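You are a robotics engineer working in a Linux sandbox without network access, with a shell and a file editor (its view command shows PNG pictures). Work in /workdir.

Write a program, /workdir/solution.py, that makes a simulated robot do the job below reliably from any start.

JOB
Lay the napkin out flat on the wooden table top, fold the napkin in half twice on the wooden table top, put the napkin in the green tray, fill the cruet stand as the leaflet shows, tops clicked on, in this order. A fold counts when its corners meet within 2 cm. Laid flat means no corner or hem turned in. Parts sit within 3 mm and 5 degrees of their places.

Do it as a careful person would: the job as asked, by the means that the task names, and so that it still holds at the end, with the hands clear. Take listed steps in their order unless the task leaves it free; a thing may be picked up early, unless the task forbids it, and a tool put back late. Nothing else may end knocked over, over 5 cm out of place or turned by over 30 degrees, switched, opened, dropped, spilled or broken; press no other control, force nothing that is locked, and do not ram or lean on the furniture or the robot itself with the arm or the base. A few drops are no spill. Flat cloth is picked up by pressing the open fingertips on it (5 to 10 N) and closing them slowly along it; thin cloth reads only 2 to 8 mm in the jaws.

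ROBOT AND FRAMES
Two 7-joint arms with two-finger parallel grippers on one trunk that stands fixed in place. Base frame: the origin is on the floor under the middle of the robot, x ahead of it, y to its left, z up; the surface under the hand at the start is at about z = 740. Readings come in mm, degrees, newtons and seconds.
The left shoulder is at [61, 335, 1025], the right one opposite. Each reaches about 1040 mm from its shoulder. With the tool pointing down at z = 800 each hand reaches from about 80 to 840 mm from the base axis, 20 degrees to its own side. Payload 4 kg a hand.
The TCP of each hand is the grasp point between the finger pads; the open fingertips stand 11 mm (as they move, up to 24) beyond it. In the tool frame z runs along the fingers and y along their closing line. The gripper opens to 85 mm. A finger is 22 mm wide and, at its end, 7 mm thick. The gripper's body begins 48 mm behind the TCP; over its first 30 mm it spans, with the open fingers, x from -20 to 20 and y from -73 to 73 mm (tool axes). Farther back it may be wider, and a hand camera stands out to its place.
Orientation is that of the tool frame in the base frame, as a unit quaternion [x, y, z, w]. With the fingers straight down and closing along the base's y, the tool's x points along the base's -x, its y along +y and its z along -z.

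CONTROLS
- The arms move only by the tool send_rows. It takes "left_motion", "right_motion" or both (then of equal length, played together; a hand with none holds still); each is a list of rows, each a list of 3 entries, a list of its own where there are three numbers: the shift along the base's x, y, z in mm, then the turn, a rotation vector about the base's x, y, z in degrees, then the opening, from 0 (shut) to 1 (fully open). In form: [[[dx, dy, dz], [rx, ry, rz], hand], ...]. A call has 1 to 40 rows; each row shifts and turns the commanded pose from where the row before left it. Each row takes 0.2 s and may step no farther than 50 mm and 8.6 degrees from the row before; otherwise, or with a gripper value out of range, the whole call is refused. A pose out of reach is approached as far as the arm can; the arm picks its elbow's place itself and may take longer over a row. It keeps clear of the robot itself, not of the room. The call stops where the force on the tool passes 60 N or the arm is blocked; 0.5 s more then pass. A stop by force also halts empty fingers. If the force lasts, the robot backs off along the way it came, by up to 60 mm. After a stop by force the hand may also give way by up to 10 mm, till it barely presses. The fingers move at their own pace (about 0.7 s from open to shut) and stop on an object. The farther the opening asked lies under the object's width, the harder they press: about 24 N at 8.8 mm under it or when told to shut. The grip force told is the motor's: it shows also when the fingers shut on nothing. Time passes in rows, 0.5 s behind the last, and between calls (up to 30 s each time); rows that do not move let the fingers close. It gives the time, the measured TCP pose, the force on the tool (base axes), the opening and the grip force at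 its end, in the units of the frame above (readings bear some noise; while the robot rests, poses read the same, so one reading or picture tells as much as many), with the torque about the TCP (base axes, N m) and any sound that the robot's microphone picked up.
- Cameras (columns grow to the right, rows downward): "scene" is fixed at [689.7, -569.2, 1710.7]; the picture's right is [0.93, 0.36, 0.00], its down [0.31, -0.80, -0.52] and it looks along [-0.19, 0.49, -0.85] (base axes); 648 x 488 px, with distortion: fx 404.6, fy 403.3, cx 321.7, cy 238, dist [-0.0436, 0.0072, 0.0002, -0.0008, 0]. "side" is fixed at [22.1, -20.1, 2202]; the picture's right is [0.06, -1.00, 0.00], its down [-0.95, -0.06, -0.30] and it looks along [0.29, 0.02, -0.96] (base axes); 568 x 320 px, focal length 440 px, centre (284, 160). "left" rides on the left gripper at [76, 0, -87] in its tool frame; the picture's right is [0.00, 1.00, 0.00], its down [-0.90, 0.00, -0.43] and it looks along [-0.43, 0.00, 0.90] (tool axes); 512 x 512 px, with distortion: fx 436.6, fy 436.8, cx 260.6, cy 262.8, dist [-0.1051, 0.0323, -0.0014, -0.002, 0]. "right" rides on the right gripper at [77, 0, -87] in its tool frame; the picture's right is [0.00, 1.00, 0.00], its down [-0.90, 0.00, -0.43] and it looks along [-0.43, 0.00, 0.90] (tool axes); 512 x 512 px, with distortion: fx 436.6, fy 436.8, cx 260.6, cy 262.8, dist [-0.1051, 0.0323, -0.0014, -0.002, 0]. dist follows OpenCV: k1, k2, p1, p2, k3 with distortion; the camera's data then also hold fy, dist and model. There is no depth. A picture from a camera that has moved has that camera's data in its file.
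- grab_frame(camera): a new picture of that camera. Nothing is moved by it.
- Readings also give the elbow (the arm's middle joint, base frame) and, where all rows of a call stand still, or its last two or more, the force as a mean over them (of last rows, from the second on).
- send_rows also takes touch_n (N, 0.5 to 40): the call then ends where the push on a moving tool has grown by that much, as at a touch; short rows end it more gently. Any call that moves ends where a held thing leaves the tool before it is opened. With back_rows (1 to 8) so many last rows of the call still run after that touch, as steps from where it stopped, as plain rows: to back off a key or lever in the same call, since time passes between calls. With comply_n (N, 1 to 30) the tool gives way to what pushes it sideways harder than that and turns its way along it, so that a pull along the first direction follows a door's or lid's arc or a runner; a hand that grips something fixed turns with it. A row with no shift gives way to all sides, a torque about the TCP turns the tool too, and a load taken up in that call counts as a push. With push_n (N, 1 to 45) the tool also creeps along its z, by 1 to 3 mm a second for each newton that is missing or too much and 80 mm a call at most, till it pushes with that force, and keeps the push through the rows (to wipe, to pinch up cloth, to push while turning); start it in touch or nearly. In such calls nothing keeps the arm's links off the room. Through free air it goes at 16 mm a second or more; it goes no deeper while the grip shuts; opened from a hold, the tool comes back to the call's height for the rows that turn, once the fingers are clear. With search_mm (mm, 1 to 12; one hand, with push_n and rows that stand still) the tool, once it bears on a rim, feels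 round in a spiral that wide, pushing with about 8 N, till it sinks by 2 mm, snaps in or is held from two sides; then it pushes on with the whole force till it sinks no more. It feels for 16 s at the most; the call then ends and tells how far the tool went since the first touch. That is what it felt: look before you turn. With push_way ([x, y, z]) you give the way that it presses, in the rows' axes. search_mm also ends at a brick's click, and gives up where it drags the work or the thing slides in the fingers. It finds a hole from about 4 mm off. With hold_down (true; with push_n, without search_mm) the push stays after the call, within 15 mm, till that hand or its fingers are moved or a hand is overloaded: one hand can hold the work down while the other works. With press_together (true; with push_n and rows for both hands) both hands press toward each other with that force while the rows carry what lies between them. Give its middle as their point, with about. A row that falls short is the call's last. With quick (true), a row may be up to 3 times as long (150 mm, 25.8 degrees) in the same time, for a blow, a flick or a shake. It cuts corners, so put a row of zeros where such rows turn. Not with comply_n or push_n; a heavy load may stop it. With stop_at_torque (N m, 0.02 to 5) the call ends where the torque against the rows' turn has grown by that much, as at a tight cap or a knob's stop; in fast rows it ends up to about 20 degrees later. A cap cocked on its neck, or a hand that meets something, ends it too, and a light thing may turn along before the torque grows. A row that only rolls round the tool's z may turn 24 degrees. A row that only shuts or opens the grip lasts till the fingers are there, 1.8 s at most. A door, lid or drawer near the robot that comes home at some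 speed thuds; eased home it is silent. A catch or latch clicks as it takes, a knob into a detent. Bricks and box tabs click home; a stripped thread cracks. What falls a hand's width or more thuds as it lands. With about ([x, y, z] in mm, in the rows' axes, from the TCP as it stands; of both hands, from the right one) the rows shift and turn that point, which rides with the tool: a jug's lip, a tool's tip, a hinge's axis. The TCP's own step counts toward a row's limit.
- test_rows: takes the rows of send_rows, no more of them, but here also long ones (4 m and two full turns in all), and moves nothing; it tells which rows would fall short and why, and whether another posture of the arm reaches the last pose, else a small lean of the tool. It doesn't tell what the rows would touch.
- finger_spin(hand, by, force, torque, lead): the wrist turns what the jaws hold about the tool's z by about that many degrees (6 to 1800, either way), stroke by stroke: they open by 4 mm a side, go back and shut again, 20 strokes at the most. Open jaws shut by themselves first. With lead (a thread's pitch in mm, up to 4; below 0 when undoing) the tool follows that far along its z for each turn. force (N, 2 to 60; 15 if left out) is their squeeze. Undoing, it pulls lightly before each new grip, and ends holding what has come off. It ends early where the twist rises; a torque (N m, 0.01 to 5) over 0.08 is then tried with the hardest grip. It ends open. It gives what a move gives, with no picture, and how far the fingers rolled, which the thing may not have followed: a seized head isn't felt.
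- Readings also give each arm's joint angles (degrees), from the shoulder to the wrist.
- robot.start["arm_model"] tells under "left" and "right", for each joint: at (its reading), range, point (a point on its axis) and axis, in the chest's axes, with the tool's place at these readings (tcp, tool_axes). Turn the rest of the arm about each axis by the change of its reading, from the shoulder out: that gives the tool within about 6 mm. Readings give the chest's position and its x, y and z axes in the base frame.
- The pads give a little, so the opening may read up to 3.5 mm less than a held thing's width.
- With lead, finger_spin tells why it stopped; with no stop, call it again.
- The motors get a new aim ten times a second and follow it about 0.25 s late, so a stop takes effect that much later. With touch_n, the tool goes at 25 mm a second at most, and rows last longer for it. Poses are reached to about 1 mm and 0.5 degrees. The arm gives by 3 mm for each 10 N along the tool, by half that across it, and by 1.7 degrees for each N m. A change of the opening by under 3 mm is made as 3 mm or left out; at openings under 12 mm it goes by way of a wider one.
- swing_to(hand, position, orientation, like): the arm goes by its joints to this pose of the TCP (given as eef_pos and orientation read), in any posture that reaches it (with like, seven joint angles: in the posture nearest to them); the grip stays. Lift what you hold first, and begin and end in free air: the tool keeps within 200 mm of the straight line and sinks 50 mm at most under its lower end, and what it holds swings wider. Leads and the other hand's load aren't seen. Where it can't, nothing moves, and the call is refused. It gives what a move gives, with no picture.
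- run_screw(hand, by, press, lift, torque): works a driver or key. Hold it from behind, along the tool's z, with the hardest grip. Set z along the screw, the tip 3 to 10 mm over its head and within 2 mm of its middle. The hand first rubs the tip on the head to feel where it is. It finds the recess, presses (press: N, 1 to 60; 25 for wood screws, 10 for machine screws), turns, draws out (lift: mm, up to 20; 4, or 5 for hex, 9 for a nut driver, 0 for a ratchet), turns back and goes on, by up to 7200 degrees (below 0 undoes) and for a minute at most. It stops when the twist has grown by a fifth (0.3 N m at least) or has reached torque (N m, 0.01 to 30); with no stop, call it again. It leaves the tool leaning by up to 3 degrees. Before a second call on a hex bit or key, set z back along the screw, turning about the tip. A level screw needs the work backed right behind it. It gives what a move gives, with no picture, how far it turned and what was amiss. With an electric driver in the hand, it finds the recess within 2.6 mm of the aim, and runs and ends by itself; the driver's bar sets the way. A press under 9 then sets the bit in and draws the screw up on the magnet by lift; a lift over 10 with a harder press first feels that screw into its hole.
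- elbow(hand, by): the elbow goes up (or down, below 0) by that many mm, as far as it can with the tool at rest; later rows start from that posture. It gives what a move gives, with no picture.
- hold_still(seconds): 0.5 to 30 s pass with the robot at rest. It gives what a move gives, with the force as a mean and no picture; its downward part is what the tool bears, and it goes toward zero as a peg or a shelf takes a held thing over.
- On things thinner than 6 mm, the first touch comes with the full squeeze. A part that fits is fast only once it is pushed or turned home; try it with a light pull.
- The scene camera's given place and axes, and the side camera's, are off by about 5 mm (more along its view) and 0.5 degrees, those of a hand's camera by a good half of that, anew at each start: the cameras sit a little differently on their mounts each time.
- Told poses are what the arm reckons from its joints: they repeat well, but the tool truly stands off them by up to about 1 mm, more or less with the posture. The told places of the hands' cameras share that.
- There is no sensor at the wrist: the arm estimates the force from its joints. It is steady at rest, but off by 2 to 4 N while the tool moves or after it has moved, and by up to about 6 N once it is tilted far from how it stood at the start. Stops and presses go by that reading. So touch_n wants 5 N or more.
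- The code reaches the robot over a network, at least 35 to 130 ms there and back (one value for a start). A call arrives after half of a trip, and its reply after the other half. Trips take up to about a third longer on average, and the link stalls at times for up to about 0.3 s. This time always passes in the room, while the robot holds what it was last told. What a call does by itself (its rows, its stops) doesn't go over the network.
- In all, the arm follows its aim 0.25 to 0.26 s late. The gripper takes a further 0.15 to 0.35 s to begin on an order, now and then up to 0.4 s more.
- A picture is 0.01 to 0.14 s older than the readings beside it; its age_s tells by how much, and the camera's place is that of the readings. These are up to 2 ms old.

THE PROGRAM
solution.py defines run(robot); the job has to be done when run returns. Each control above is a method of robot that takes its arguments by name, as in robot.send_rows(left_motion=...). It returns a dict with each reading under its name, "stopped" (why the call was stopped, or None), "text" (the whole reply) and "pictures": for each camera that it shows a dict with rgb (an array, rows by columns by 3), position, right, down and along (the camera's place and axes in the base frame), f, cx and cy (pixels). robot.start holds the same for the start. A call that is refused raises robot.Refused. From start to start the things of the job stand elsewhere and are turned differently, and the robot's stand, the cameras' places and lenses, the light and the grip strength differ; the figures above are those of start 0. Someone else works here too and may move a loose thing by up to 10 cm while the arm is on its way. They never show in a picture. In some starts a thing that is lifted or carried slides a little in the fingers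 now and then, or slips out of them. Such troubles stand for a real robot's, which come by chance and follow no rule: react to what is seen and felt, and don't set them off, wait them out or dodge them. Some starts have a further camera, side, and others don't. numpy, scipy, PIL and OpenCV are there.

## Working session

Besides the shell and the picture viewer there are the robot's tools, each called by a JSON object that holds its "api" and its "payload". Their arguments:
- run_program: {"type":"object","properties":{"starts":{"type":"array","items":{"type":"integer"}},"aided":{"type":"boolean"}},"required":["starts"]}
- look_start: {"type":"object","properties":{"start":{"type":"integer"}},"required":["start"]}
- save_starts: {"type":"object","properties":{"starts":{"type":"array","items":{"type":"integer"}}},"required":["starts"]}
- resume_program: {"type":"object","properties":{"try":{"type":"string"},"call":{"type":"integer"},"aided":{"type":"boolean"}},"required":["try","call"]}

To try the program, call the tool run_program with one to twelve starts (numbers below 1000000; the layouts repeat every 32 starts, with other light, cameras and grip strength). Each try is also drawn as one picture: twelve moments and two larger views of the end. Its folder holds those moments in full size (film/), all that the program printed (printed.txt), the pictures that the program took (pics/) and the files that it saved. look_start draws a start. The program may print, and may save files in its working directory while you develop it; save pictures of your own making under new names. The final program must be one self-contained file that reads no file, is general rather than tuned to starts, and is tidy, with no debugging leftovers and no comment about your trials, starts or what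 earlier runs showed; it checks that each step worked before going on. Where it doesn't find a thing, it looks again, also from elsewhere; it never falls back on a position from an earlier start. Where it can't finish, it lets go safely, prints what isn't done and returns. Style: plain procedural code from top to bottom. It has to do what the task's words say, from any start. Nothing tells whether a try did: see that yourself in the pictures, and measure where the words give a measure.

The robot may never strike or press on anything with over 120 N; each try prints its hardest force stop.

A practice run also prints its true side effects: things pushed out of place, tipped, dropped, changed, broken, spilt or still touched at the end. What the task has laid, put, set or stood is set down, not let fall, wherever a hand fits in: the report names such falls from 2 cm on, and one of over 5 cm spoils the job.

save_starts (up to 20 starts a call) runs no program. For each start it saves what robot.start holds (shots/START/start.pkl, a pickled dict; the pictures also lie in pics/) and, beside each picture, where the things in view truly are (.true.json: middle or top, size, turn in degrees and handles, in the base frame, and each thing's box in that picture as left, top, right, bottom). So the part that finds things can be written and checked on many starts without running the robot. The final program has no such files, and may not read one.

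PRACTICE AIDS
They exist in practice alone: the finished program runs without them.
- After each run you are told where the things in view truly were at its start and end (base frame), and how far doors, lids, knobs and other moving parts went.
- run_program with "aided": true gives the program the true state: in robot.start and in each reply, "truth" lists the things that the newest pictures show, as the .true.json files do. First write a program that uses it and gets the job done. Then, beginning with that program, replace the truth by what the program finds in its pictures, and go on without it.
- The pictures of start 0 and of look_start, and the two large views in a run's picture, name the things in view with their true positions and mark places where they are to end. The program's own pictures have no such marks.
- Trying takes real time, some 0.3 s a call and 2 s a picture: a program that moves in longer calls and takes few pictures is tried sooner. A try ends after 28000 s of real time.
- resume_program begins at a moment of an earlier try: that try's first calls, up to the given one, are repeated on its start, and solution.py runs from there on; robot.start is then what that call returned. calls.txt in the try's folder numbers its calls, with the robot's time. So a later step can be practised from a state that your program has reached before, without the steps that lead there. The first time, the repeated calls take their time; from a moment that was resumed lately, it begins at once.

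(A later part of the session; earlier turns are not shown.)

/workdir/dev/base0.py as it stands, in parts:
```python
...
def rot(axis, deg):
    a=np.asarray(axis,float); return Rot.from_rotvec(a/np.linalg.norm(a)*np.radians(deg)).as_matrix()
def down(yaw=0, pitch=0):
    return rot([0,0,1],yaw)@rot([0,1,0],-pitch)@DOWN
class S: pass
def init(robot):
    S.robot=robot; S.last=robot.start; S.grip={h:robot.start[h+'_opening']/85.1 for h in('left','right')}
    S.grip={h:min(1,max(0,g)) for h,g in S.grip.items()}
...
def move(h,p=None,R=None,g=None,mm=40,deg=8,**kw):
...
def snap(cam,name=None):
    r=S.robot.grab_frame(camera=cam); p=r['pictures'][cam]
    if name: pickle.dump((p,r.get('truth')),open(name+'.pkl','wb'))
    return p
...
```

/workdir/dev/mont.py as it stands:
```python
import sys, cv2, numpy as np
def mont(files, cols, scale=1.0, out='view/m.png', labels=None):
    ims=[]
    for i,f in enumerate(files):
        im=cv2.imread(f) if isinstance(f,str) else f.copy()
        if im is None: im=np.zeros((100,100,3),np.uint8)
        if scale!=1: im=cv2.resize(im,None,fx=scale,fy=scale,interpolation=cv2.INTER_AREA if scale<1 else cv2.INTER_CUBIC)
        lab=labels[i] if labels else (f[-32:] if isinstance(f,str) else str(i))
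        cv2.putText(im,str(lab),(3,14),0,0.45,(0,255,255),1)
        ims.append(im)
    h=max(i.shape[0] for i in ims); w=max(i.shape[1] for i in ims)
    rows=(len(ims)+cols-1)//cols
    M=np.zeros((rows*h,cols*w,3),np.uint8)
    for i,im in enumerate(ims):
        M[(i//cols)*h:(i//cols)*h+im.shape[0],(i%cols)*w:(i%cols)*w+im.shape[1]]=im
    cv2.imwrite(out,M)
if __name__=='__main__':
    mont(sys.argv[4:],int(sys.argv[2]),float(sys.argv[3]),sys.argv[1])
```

View /workdir/view/a.png

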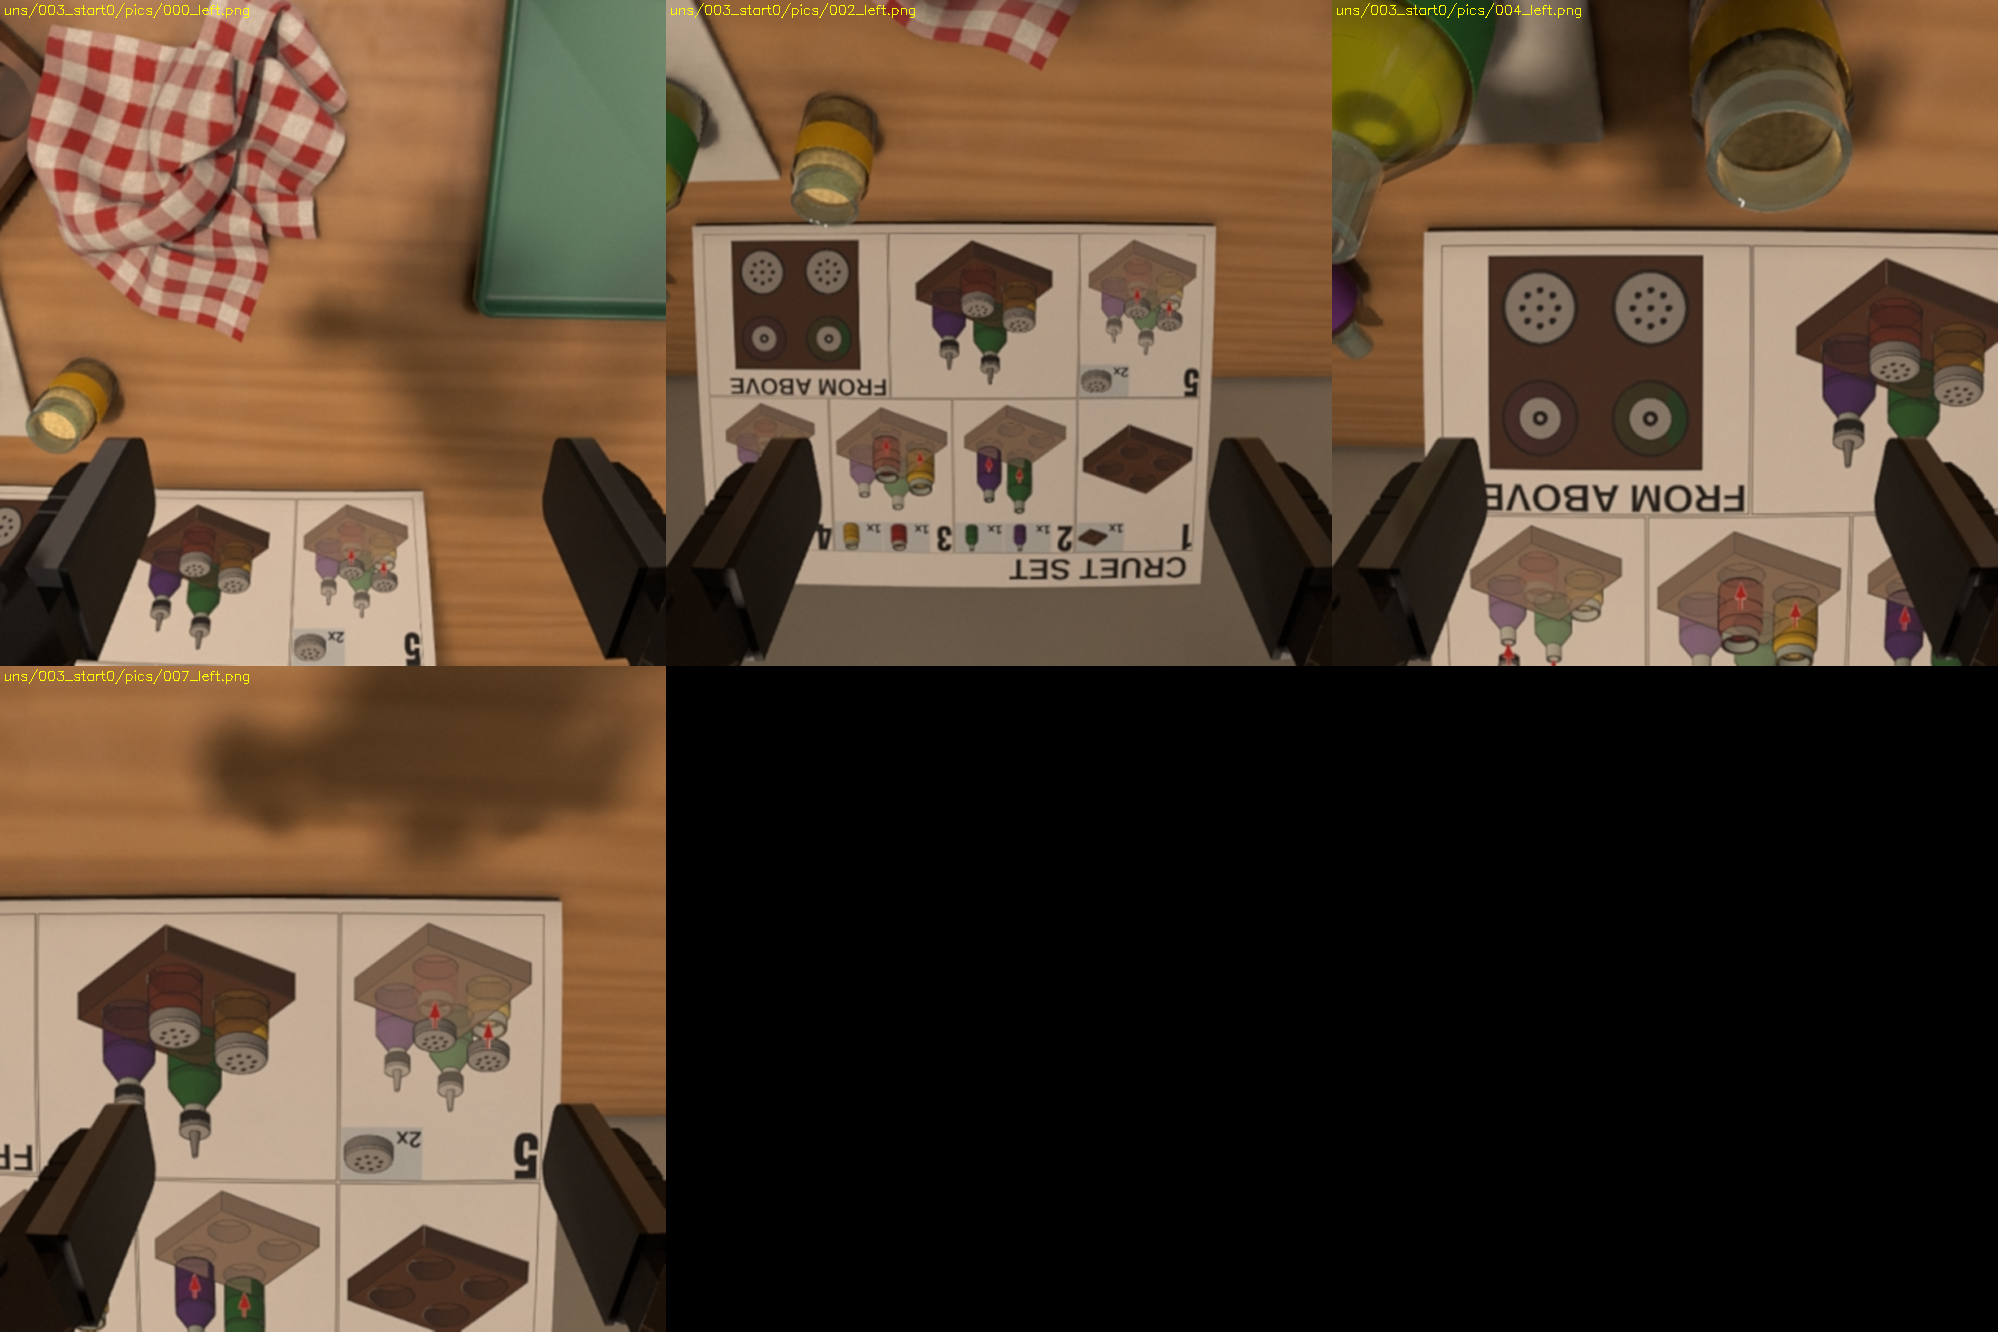

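```bash
cd /workdir; python3 dev/mont.py view/a.png 3 1.2 runs/003_start0/pics/0{10,13,15,17,20}_right.png
```

```text
(no output)
```

View /workdir/view/a.png

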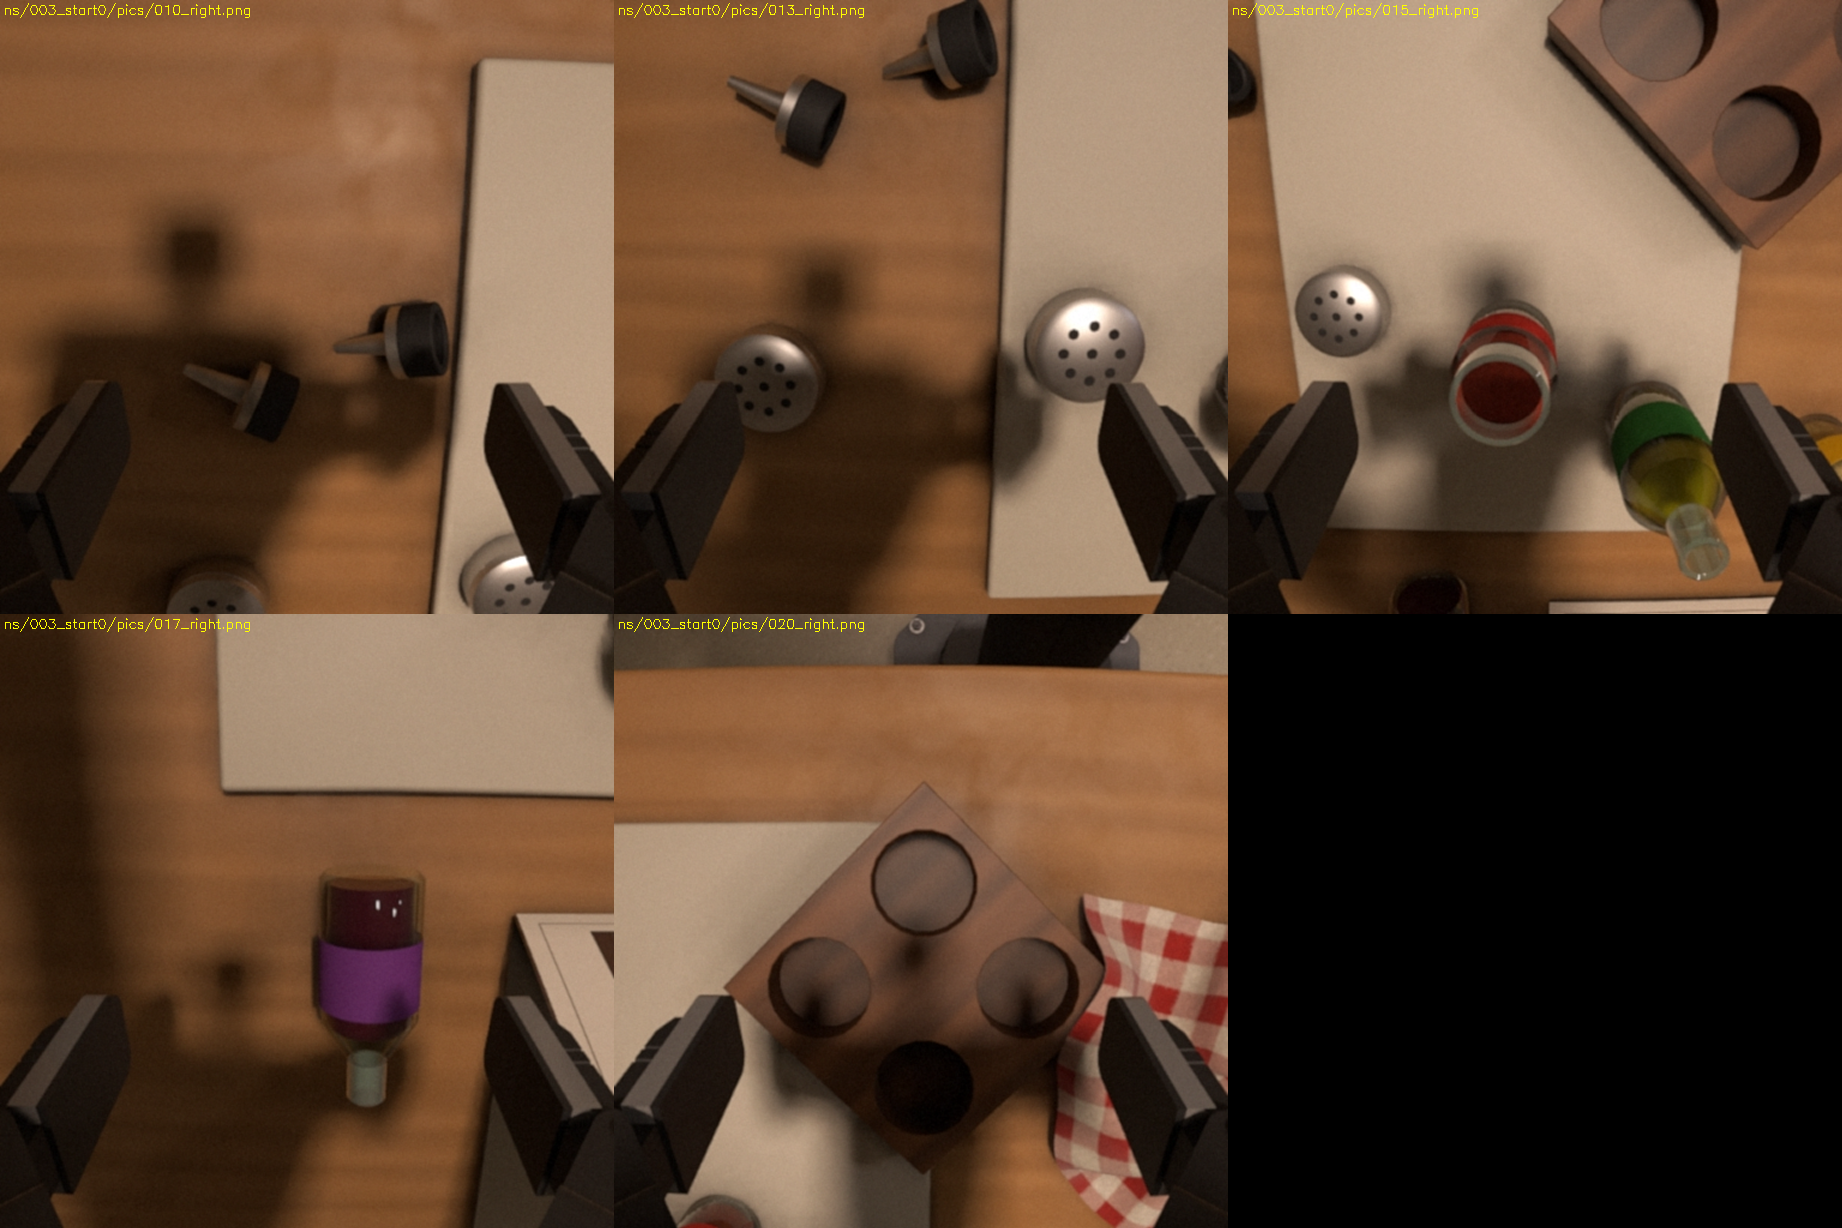

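```bash
cd /workdir
cat dev/base0.py > solution.py; cat >> solution.py <<'E'
def rd(h):
    r=S.last; return f"t={r['clock']} p={r[h+'_eef_pos']} F={r[h+'_contact_force']} o={r[h+'_opening']} g={r[h+'_gripper_force']} st={r['stopped']}"
def nap(r):
    for t in r.get('truth') or []:
        if t['name']=='napkin': return {k:t[k] for k in('own_corners','lies_open','top_z')}
def pinch(h,xy,yaw,g=0.4):
    move(h,[xy[0],xy[1],830],down(yaw),g); print(rd(h))
    move(h,[xy[0],xy[1],775]); print(rd(h))
    move(h,[xy[0],xy[1],745],mm=3,touch_n=5); print(rd(h))
    rows=[[[0,0,0],[0,0,0],g]]*2+[[[0,0,0],[0,0,0],float(x)] for x in np.linspace(g,0,10)]+[[[0,0,0],[0,0,0],0]]*2
    S.last=S.robot.send_rows(**{h+'_motion':rows},push_n=7); S.grip[h]=0; print(rd(h)); print(S.last['text'][:200])
def run(robot):
    init(robot); t=time.time()
    pinch('left',[545,10],90)
    snap('left'); print(time.time()-t)
    move('left',[545,10,850],mm=20); print(rd('left'), nap(S.last))
    move('left',[480,80,1120],down(0),mm=30); print(rd('left'), nap(S.last)); print(time.time()-t)
    move('right',[480,-200,960],rot([0,0,1],90)@down(0,65)); print(rd('right'))
    r=robot.grab_frame(camera='right'); print(nap(r)); snap('scene')
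    for k in (1,2,3):
        move('left',None,down(-45*k)); r=robot.grab_frame(camera='right'); print(nap(r))
    print(time.time()-t)
    r=robot.grab_frame(camera='left')
E
```

```text
(no output)
```

{"api": "run_program", "payload": {"starts": [0], "aided": true}}

```text
start 0: the program ran to its end; ended at 25 s after 17 calls; force stops 0; side effects: none; picture: runs/004_start0/film.png
truly, at the start (base frame, mm): napkin middle [419.0, 5.0, 757.0], its own corners [[390.0, 35.0, 741.0], [473.0, 78.0, 761.0], [559.0, 19.0, 741.0], [340.0, -84.0, 747.0]], 32% lying open; wooden table top top [635.0, -135.0, 740.0], turned -90.0 degrees; napkin tray top [421.0, 302.0, 745.0], turned -91.0 degrees; cruet stand middle [383.0, -164.0, 761.0], turned 135.0 degrees; oil cruet middle [570.0, -203.0, 802.0], turned -18.0 degrees; vinegar cruet middle [731.0, -324.0, 762.0], turned 91.0 degrees; cheese shaker middle [594.0, -105.0, 776.0], turned -71.0 degrees; chili shaker middle [527.0, -275.0, 784.0], turned -90.0 degrees; pourer middle [403.0, -418.0, 750.0], turned -135.0 degrees; pourer middle [420.0, -472.0, 753.0], turned -115.0 degrees; shaker top middle [510.0, -357.0, 756.0], turned -90.0 degrees; shaker top middle [528.0, -486.0, 748.0], turned 5.0 degrees; white serving board middle [475.0, -275.0, 744.0], turned -90.0 degrees; green tray middle [421.0, 302.0, 751.0], turned -91.0 degrees; cruet leaflet middle [796.0, -44.0, 873.0], turned -90.0 degrees
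truly, at the end (base frame, mm): napkin middle [421.0, 5.0, 756.0], its own corners [[390.0, 35.0, 741.0], [474.0, 79.0, 759.0], [568.0, 22.0, 741.0], [342.0, -84.0, 749.0]], 33% lying open; wooden table top top [635.0, -135.0, 740.0], turned -90.0 degrees; napkin tray top [421.0, 302.0, 745.0], turned -91.0 degrees; cruet stand middle [383.0, -164.0, 761.0], turned 135.0 degrees; oil cruet middle [570.0, -203.0, 802.0], turned -18.0 degrees; vinegar cruet middle [731.0, -324.0, 762.0], turned 91.0 degrees; cheese shaker middle [594.0, -105.0, 776.0], turned -71.0 degrees; chili shaker middle [527.0, -275.0, 784.0], turned -90.0 degrees; pourer middle [403.0, -418.0, 750.0], turned -135.0 degrees; pourer middle [420.0, -472.0, 753.0], turned -115.0 degrees; shaker top middle [510.0, -357.0, 756.0], turned -90.0 degrees; shaker top middle [528.0, -486.0, 748.0], turned 5.0 degrees; white serving board middle [475.0, -275.0, 744.0], turned -90.0 degrees; cruet leaflet middle [796.0, -44.0, 873.0], turned -90.0 degrees; green tray middle [421.0, 302.0, 751.0], turned -91.0 degrees
t=3.0 p=[544.8, 10.1, 830.6] F=[0.3, 0.5, 1.0] o=34.6 g=0.0 st=None
t=3.9 p=[545.0, 9.5, 775.0] F=[2.4, 1.6, 0.5] o=34.6 g=0.1 st=None
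stopped stopped in row 7 (left hand): the force on the tool changed by as much as was asked; the commanded pose now lies on the row's line, as far along as the tool got
t=5.8 p=[544.8, 10.1, 764.4] F=[-1.4, 1.2, 1.1] o=34.6 g=0.0 st=stopped in row 7 (left hand): the force on the tool changed by as much as was asked; the commanded pose now lies on the row's line, as far along as the tool got
t=11.7 p=[545.9, 8.9, 765.1] F=[-0.7, 1.6, 6.6] o=0.0 g=19.4 st=None
clock: 11.7
left_eef_pos: [545.9, 8.9, 765.1]
left_orientation: [-0.707, 0.707, -0.002, 0.001]
left_contact_force: [-0.7, 1.6, 6.6]
left_mean force: [-1.55, 1.68, 6.7]
left_wrist_torque: [-0.28, -0.08
33.94015717506409
t=13.3 p=[543.6, 11.3, 844.9] F=[0.1, 1.9, -0.9] o=0.0 g=19.2 st=None {'own_corners': [[390.0, 35.0, 741.0], [474.0, 79.0, 759.0], [568.0, 22.0, 741.0], [342.0, -84.0, 749.0]], 'lies_open': 0.33, 'top_z': 795.0}
t=16.4 p=[480.3, 79.5, 1120.0] F=[0.5, 2.2, -0.2] o=0.0 g=19.9 st=None {'own_corners': [[390.0, 35.0, 741.0], [474.0, 79.0, 759.0], [568.0, 22.0, 741.0], [342.0, -84.0, 749.0]], 'lies_open': 0.33, 'top_z': 795.0}
42.75154137611389
t=20.1 p=[475.5, -214.4, 983.2] F=[-0.7, -2.2, -0.4] o=85.1 g=0.0 st=None
{'own_corners': [[390.0, 35.0, 741.0], [474.0, 79.0, 759.0], [568.0, 22.0, 741.0], [342.0, -84.0, 749.0]], 'lies_open': 0.33, 'top_z': 795.0}
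{'own_corners': [[390.0, 35.0, 741.0], [474.0, 79.0, 759.0], [568.0, 22.0, 741.0], [342.0, -84.0, 749.0]], 'lies_open': 0.33, 'top_z': 795.0}
{'own_corners': [[390.0, 35.0, 741.0], [474.0, 79.0, 759.0], [568.0, 22.0, 741.0], [342.0, -84.0, 749.0]], 'lies_open': 0.33, 'top_z': 795.0}
{'own_corners': [[390.0, 35.0, 741.0], [474.0, 79.0, 759.0], [568.0, 22.0, 741.0], [342.0, -84.0, 749.0]], 'lies_open': 0.33, 'top_z': 795.0}
60.61256217956543
```

```bash
cd /workdir; ls runs/004_start0/pics | tr '\n' ' '; python3 dev/mont.py view/a.png 2 1 $(ls runs/004_start0/pics/*_left.png | sed -n 2p) runs/004_start0/film/03*.png
```

```text
000_left.json 000_left.png 000_right.json 000_right.png 000_scene.json 000_scene.png 000_side.json 000_side.png 007_left.json 007_left.png 012_right.json 012_right.png 013_scene.json 013_scene.png 015_right.json 015_right.png 017_right.json 017_right.png 019_right.json 019_right.png 020_left.json 020_left.png 
```

View /workdir/view/a.png

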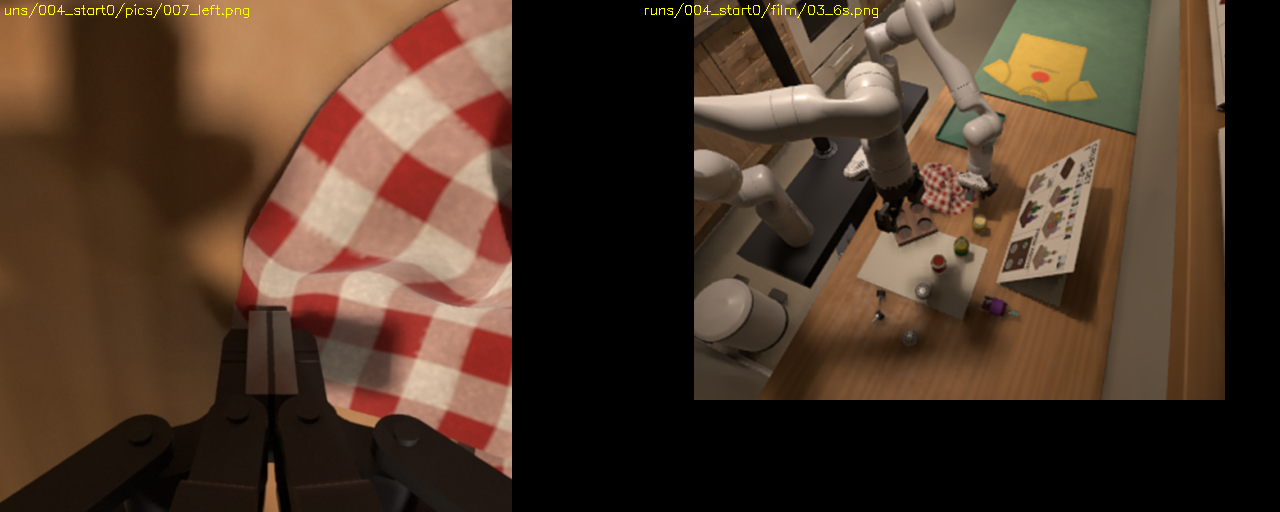

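```bash
cd /workdir; cat >> dev/base0.py <<'E'
def rd(h):
    r=S.last; return f"t={r['clock']} p={r[h+'_eef_pos']} F={r[h+'_contact_force']} o={r[h+'_opening']} g={r[h+'_gripper_force']} st={(r['stopped'] or '')[:40]}"
def nap(r=None):
    for t in (r or S.last).get('truth') or []:
        if t['name']=='napkin': return {k:t[k] for k in('own_corners','lies_open','top_z')}
def look(cam):
    r=S.robot.grab_frame(camera=cam); print(cam,nap(r)); return r
def pinch(h,xy,yaw,g=0.45,n=5,push=7):
    move(h,[xy[0],xy[1],830],down(yaw),g)
    move(h,[xy[0],xy[1],772])
    move(h,[xy[0],xy[1],750],mm=3,touch_n=5); print(rd(h))
    rows=[[[0,0,0],[0,0,0],g]]*2+[[[0,0,0],[0,0,0],float(x)] for x in np.linspace(g,0,n+1)[1:]]+[[[0,0,0],[0,0,0],0]]*1
    S.last=S.robot.send_rows(**{h+'_motion':rows},push_n=push); S.grip[h]=0; print(rd(h))
E
cat dev/base0.py > solution.py; cat >> solution.py <<'E'
def run(robot):
    init(robot); t=time.time()
    pinch('left',[528,-3],30)
    snap('left'); print(time.time()-t)
    move('left',[528,-3,850],mm=20); print(rd('left'))
    move('left',[480,80,1120],down(0),mm=30); print(rd('left')); print(time.time()-t)
    move('right',[480,-200,960],rot([0,0,1],90)@down(0,55)); print(rd('right'))
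    look('right'); snap('scene')
    for k in (1,2,3):
        move('left',None,down(-45*k)); look('right')
    print(time.time()-t)
    look('left')
E
```

```text
(no output)
```

{"api": "run_program", "payload": {"starts": [0], "aided": true}}

```text
start 0: the program ran to its end; ended at 20 s after 17 calls; force stops 0; side effects: napkin is still touched; picture: runs/005_start0/film.png
truly, at the start (base frame, mm): napkin middle [419.0, 5.0, 757.0], its own corners [[390.0, 35.0, 741.0], [473.0, 78.0, 761.0], [559.0, 19.0, 741.0], [340.0, -84.0, 747.0]], 32% lying open; wooden table top top [635.0, -135.0, 740.0], turned -90.0 degrees; napkin tray top [421.0, 302.0, 745.0], turned -91.0 degrees; cruet stand middle [383.0, -164.0, 761.0], turned 135.0 degrees; oil cruet middle [570.0, -203.0, 802.0], turned -18.0 degrees; vinegar cruet middle [731.0, -324.0, 762.0], turned 91.0 degrees; cheese shaker middle [594.0, -105.0, 776.0], turned -71.0 degrees; chili shaker middle [527.0, -275.0, 784.0], turned -90.0 degrees; pourer middle [403.0, -418.0, 750.0], turned -135.0 degrees; pourer middle [420.0, -472.0, 753.0], turned -115.0 degrees; shaker top middle [510.0, -357.0, 756.0], turned -90.0 degrees; shaker top middle [528.0, -486.0, 748.0], turned 5.0 degrees; white serving board middle [475.0, -275.0, 744.0], turned -90.0 degrees; green tray middle [421.0, 302.0, 751.0], turned -91.0 degrees; cruet leaflet middle [796.0, -44.0, 873.0], turned -90.0 degrees
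truly, at the end (base frame, mm): napkin middle [469.0, 100.0, 909.0], its own corners [[473.0, 84.0, 741.0], [531.0, 111.0, 827.0], [490.0, 40.0, 1095.0], [492.0, 130.0, 837.0]], 11% lying open; wooden table top top [635.0, -135.0, 740.0], turned -90.0 degrees; napkin tray top [421.0, 302.0, 745.0], turned -91.0 degrees; cruet stand middle [383.0, -164.0, 761.0], turned 135.0 degrees; oil cruet middle [570.0, -203.0, 802.0], turned -18.0 degrees; vinegar cruet middle [731.0, -324.0, 762.0], turned 91.0 degrees; cheese shaker middle [594.0, -105.0, 776.0], turned -71.0 degrees; chili shaker middle [527.0, -275.0, 784.0], turned -90.0 degrees; pourer middle [403.0, -418.0, 750.0], turned -135.0 degrees; pourer middle [420.0, -472.0, 753.0], turned -115.0 degrees; shaker top middle [510.0, -357.0, 756.0], turned -90.0 degrees; shaker top middle [528.0, -486.0, 748.0], turned 5.0 degrees; white serving board middle [475.0, -275.0, 744.0], turned -90.0 degrees; cruet leaflet middle [796.0, -44.0, 873.0], turned -90.0 degrees; green tray middle [421.0, 302.0, 751.0], turned -91.0 degrees
stopped stopped in row 5 (left hand): the force on the tool changed by as much as was asked; the commanded pose now lies on the row's line, as far along as the tool got
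t=4.4 p=[528.2, -3.9, 763.9] F=[1.2, 1.9, 0.8] o=38.4 g=0.1 st=stopped in row 5 (left hand): the force 
t=8.2 p=[528.7, -4.1, 765.2] F=[-0.5, 3.2, 9.5] o=1.9 g=18.2 st=
26.56778836250305
t=9.8 p=[527.3, -2.5, 845.3] F=[0.8, 2.2, -0.9] o=1.9 g=17.9 st=
t=12.3 p=[479.9, 80.6, 1120.4] F=[0.9, 0.8, -2.4] o=1.9 g=18.6 st=
47.80896258354187
t=15.7 p=[475.1, -212.4, 981.8] F=[0.3, -2.8, -0.5] o=85.1 g=0.1 st=
right {'own_corners': [[470.0, 71.0, 741.0], [466.0, 139.0, 828.0], [522.0, 78.0, 1102.0], [436.0, 109.0, 838.0]], 'lies_open': 0.11, 'top_z': 1104.0}
right {'own_corners': [[472.0, 83.0, 741.0], [522.0, 126.0, 830.0], [507.0, 47.0, 1098.0], [479.0, 130.0, 839.0]], 'lies_open': 0.11, 'top_z': 1104.0}
right {'own_corners': [[475.0, 85.0, 741.0], [528.0, 106.0, 826.0], [490.0, 40.0, 1095.0], [490.0, 128.0, 837.0]], 'lies_open': 0.11, 'top_z': 1103.0}
right {'own_corners': [[473.0, 84.0, 741.0], [530.0, 113.0, 827.0], [490.0, 40.0, 1096.0], [491.0, 130.0, 837.0]], 'lies_open': 0.11, 'top_z': 1103.0}
84.63666582107544
left {'own_corners': [[473.0, 84.0, 741.0], [531.0, 112.0, 827.0], [490.0, 40.0, 1095.0], [491.0, 130.0, 837.0]], 'lies_open': 0.11, 'top_z': 1103.0}
```

```bash
cd /workdir; python3 dev/mont.py view/a.png 3 0.9 $(ls runs/005_start0/pics/*_left.png | sed -n 2p) $(ls runs/005_start0/pics/*_right.png | sed -n 2,5p)  $(ls runs/005_start0/pics/*_scene.png | sed -n 2p)
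```

```text
(no output)
```

View /workdir/view/a.png

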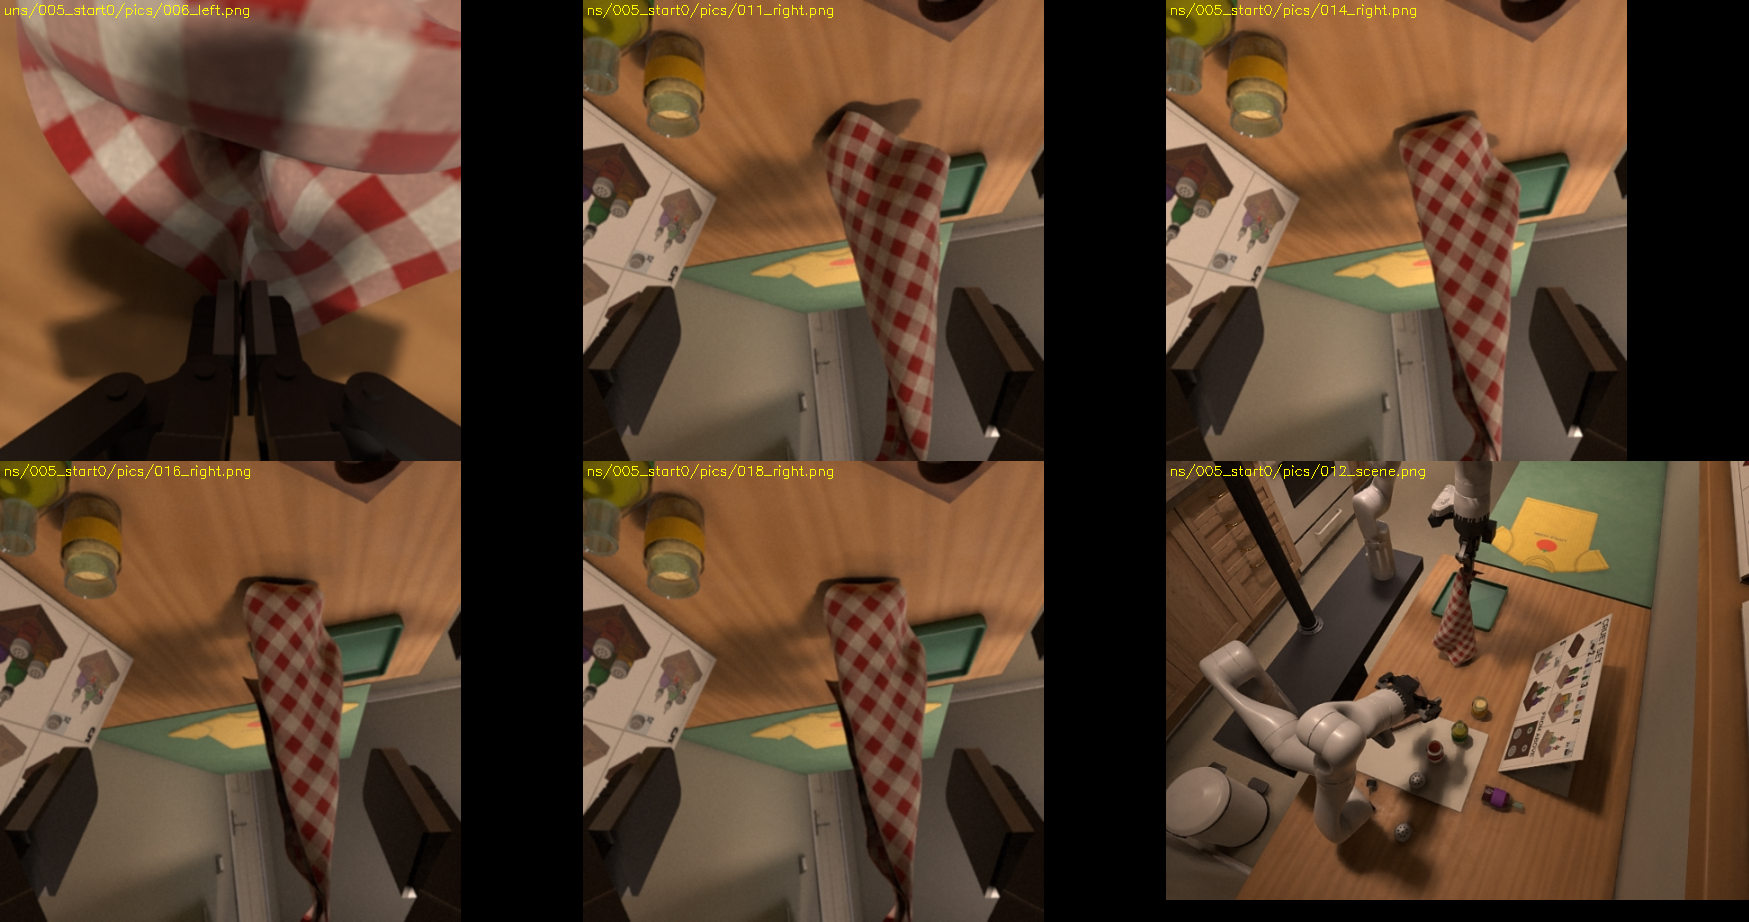

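```bash
cd /workdir; cat > dev/truth.py <<'E'
import json,glob,numpy as np
def truth(s):
    out=[]
    for f in sorted(glob.glob(f'/workdir/shots/{s%32}/pics/*.true.json')):
        for t in json.load(open(f))['things']:
            c=t.get('centre',t.get('top'))
            if not any(o['name']==t['name'] and o.get('centre',o.get('top'))==c for o in out): out.append(t)
    return out
E
cat > dev/layout.py <<'E'
import sys; sys.path.insert(0,'dev')
from truth import *; import cv2
from mont import mont
sc=0.3
def px(p): return (int((600-p[1])*sc),int((1200-p[0])*sc))
def rect(im,c,sz,yaw,col,fill=False):
    a=np.radians(yaw); u=np.array([np.cos(a),np.sin(a)]); v=np.array([-u[1],u[0]])
    P=np.array([px(np.array(c[:2])+i*u*sz[0]/2+j*v*sz[1]/2) for i,j in((1,1),(1,-1),(-1,-1),(-1,1))])
    (cv2.fillPoly(im,[P],col) if fill else cv2.polylines(im,[P],True,col))
ims=[]
for s in range(32):
    im=np.full((int(1100*sc),int(1500*sc),3),30,np.uint8)
    T=truth(s)
    for t in sorted(T,key=lambda t:-t.get('size',[0])[0]):
        n=t['name']
        if n=='wooden table top': rect(im,t['top'],t['size'],t['yaw'],(60,100,150),True)
        elif n=='napkin': cv2.polylines(im,[np.array([px(c) for c in t['corners']])],True,(0,0,255))
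        elif n=='napkin tray': pass
        elif 'size' in t:
            col={'green tray':(0,160,0),'white serving board':(220,220,220),'cruet leaflet':(255,200,200),'cruet stand':(20,40,80)}.get(n,(0,255,255))
            rect(im,t['centre'],t['size'],t['yaw'],col,True)
    for y in(335,-335): cv2.circle(im,px((61,y)),int(730*sc),(255,255,0),1)
    rect(im,(1040,430),(300,300),0,(0,0,255))
    ims.append(im)
mont(ims[:16],4,1,'view/a.png'); mont(ims[16:],4,1,'view/b.png',labels=list(range(16,32)))
print(set(t['name'] for s in range(32) for t in truth(s)))
print([t for t in truth(0) if 'table' in t['name'] or 'shirt' in t['name']])
E
python3 dev/layout.py
```

```text
{'vinegar cruet', 'cheese shaker', 'napkin tray', 'napkin', 'white serving board', 'oil cruet', 'cruet stand', 'pourer', 'chili shaker', 'green tray', 'wooden table top', 'shaker top', 'cruet leaflet'}
[{'name': 'wooden table top', 'top': [635.0, -135.0, 740.0], 'size': [1280.0, 800.0], 'yaw': -90.0}]
```

View /workdir/view/a.png

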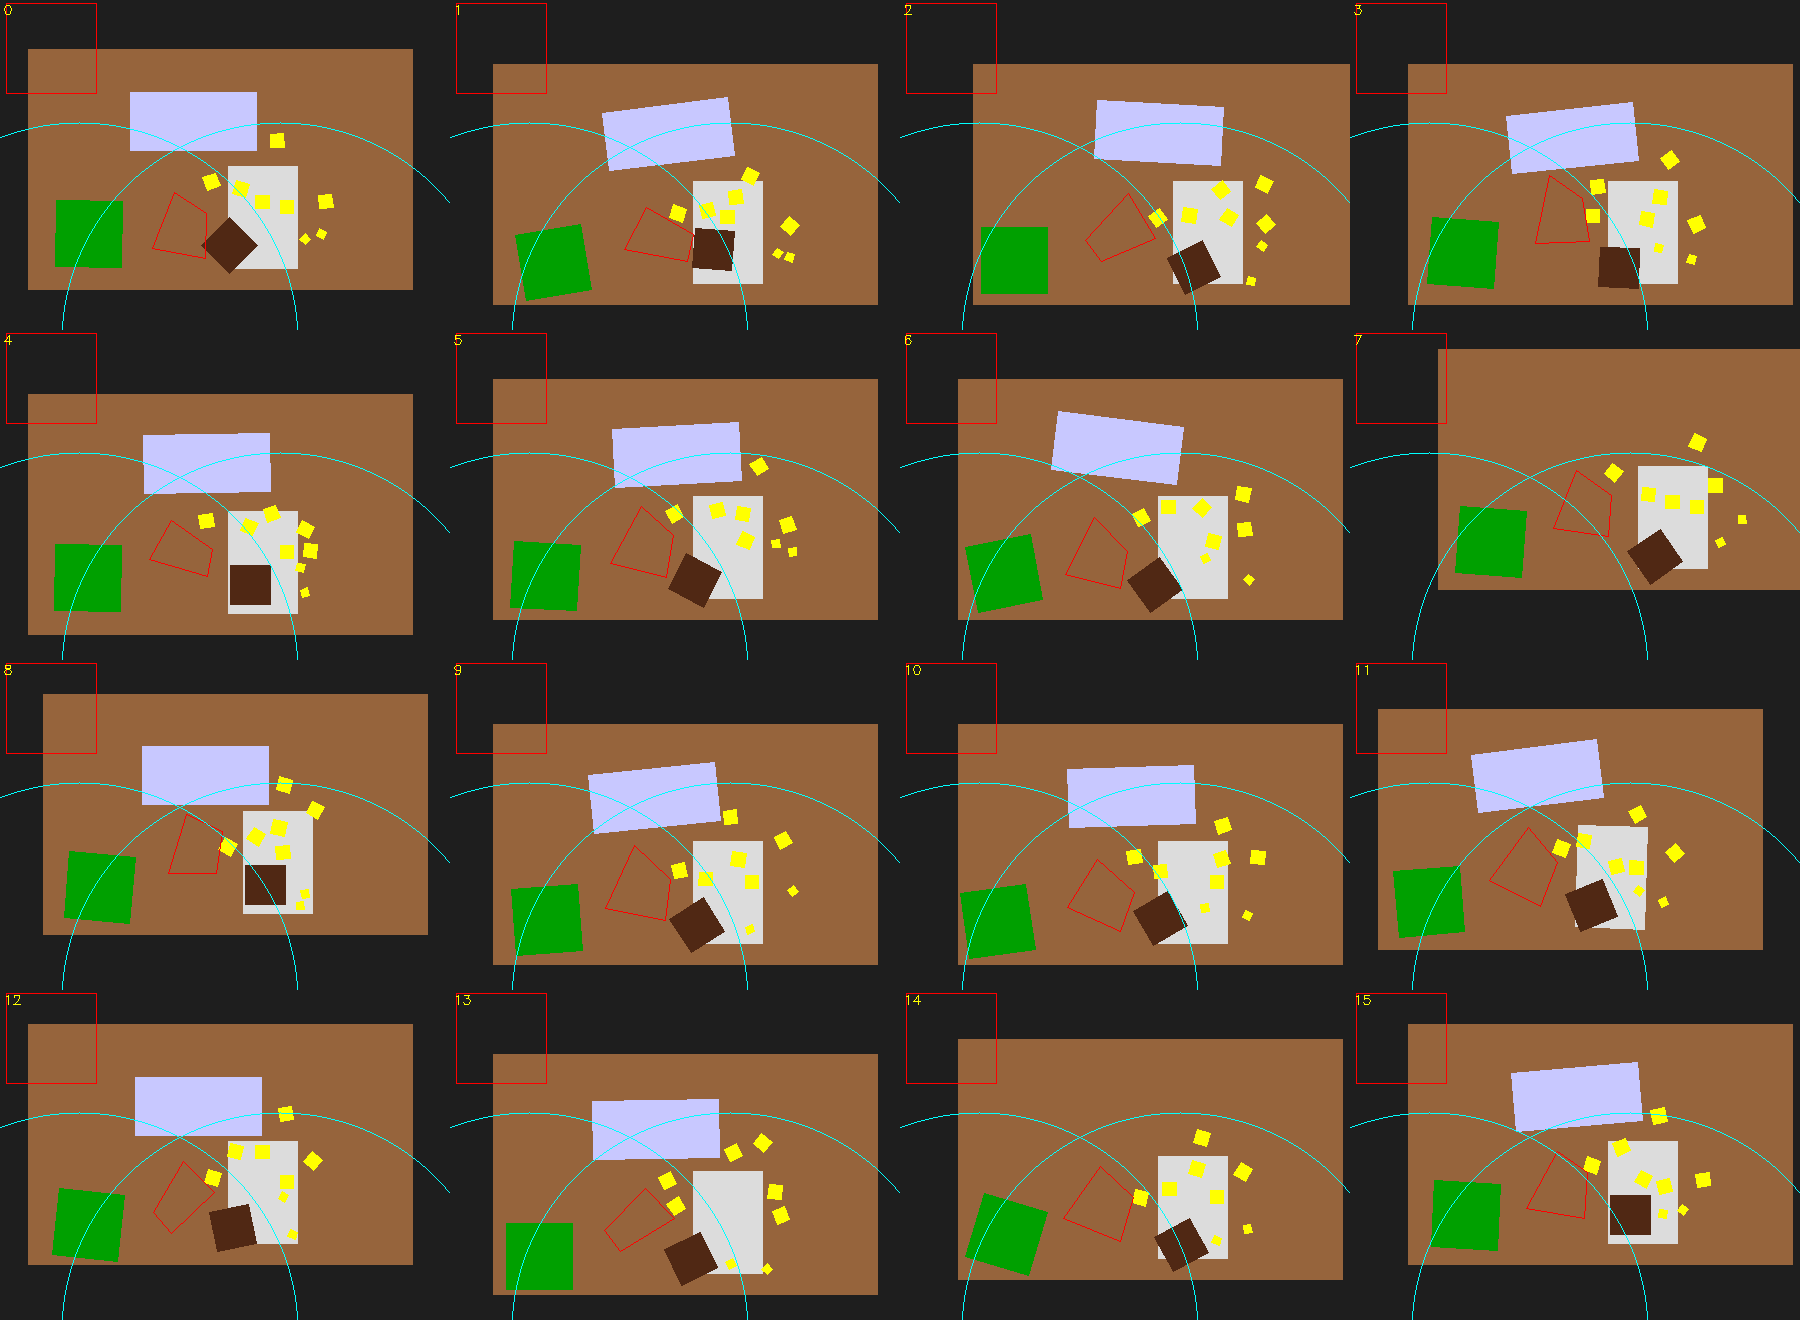

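```bash
cd /workdir
cat > dev/cam.py <<'E'
import numpy as np, cv2, json
def load(png):
    c=json.load(open(png[:-4]+'.json')); c={k:(np.array(v,float) if isinstance(v,list) else v) for k,v in c.items()}
    c['rgb']=cv2.imread(png)[:,:,::-1].copy(); return c
def project(c,P):
    d=np.asarray(P,float)-c['position']; z=d@c['along']; x=d@c['right']/z; y=d@c['down']/z
    k1,k2,p1,p2,k3=c.get('dist',np.zeros(5)); r=x*x+y*y; s=1+r*(k1+r*(k2+r*k3))
    return np.stack([c['cx']+c['f']*(x*s+2*p1*x*y+p2*(r+2*x*x)),c['cy']+c.get('fy',c['f'])*(y*s+p1*(r+2*y*y)+2*p2*x*y)],-1)
def ortho(c,centre,half,z,mm):
    n=int(2*half/mm); g=(np.arange(n)-(n-1)/2)*mm
    X,Y=np.meshgrid(centre[0]-g,centre[1]-g,indexing='ij')
    uv=project(c,np.stack([X,Y,np.full_like(X,z)],-1)).astype(np.float32)
    return cv2.remap(c['rgb'],uv[...,0],uv[...,1],cv2.INTER_CUBIC)
E
python3 - <<'E'
import sys; sys.path.insert(0,'dev')
from cam import *; from mont import mont
def grid(im,mm):
    im=np.clip(255*(im/255.)**0.6,0,255).astype(np.uint8)[:,:,::-1].copy(); n=im.shape[0]
    for k in range(-10,11):
        p=int(round((n-1)/2+k*10/mm))
        for q in range(-10,11):
            r=int(round((n-1)/2+q*10/mm)); cv2.circle(im,(p,r),1,(0,255,0) if k and q else (0,0,255),-1)
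    return im
P='runs/003_start0/pics/'
a=grid(ortho(load(P+'020_right.png'),(383,-164),100,774,1/3),1/3)
b=grid(ortho(load(P+'017_right.png'),(731,-324),75,762.5,.25),.25)
c=grid(ortho(load(P+'010_right.png'),(420,-472),30,753,.1),.1)
mont([a,b,c],3,1,'view/a.png')
E
```

```text
(no output)
```

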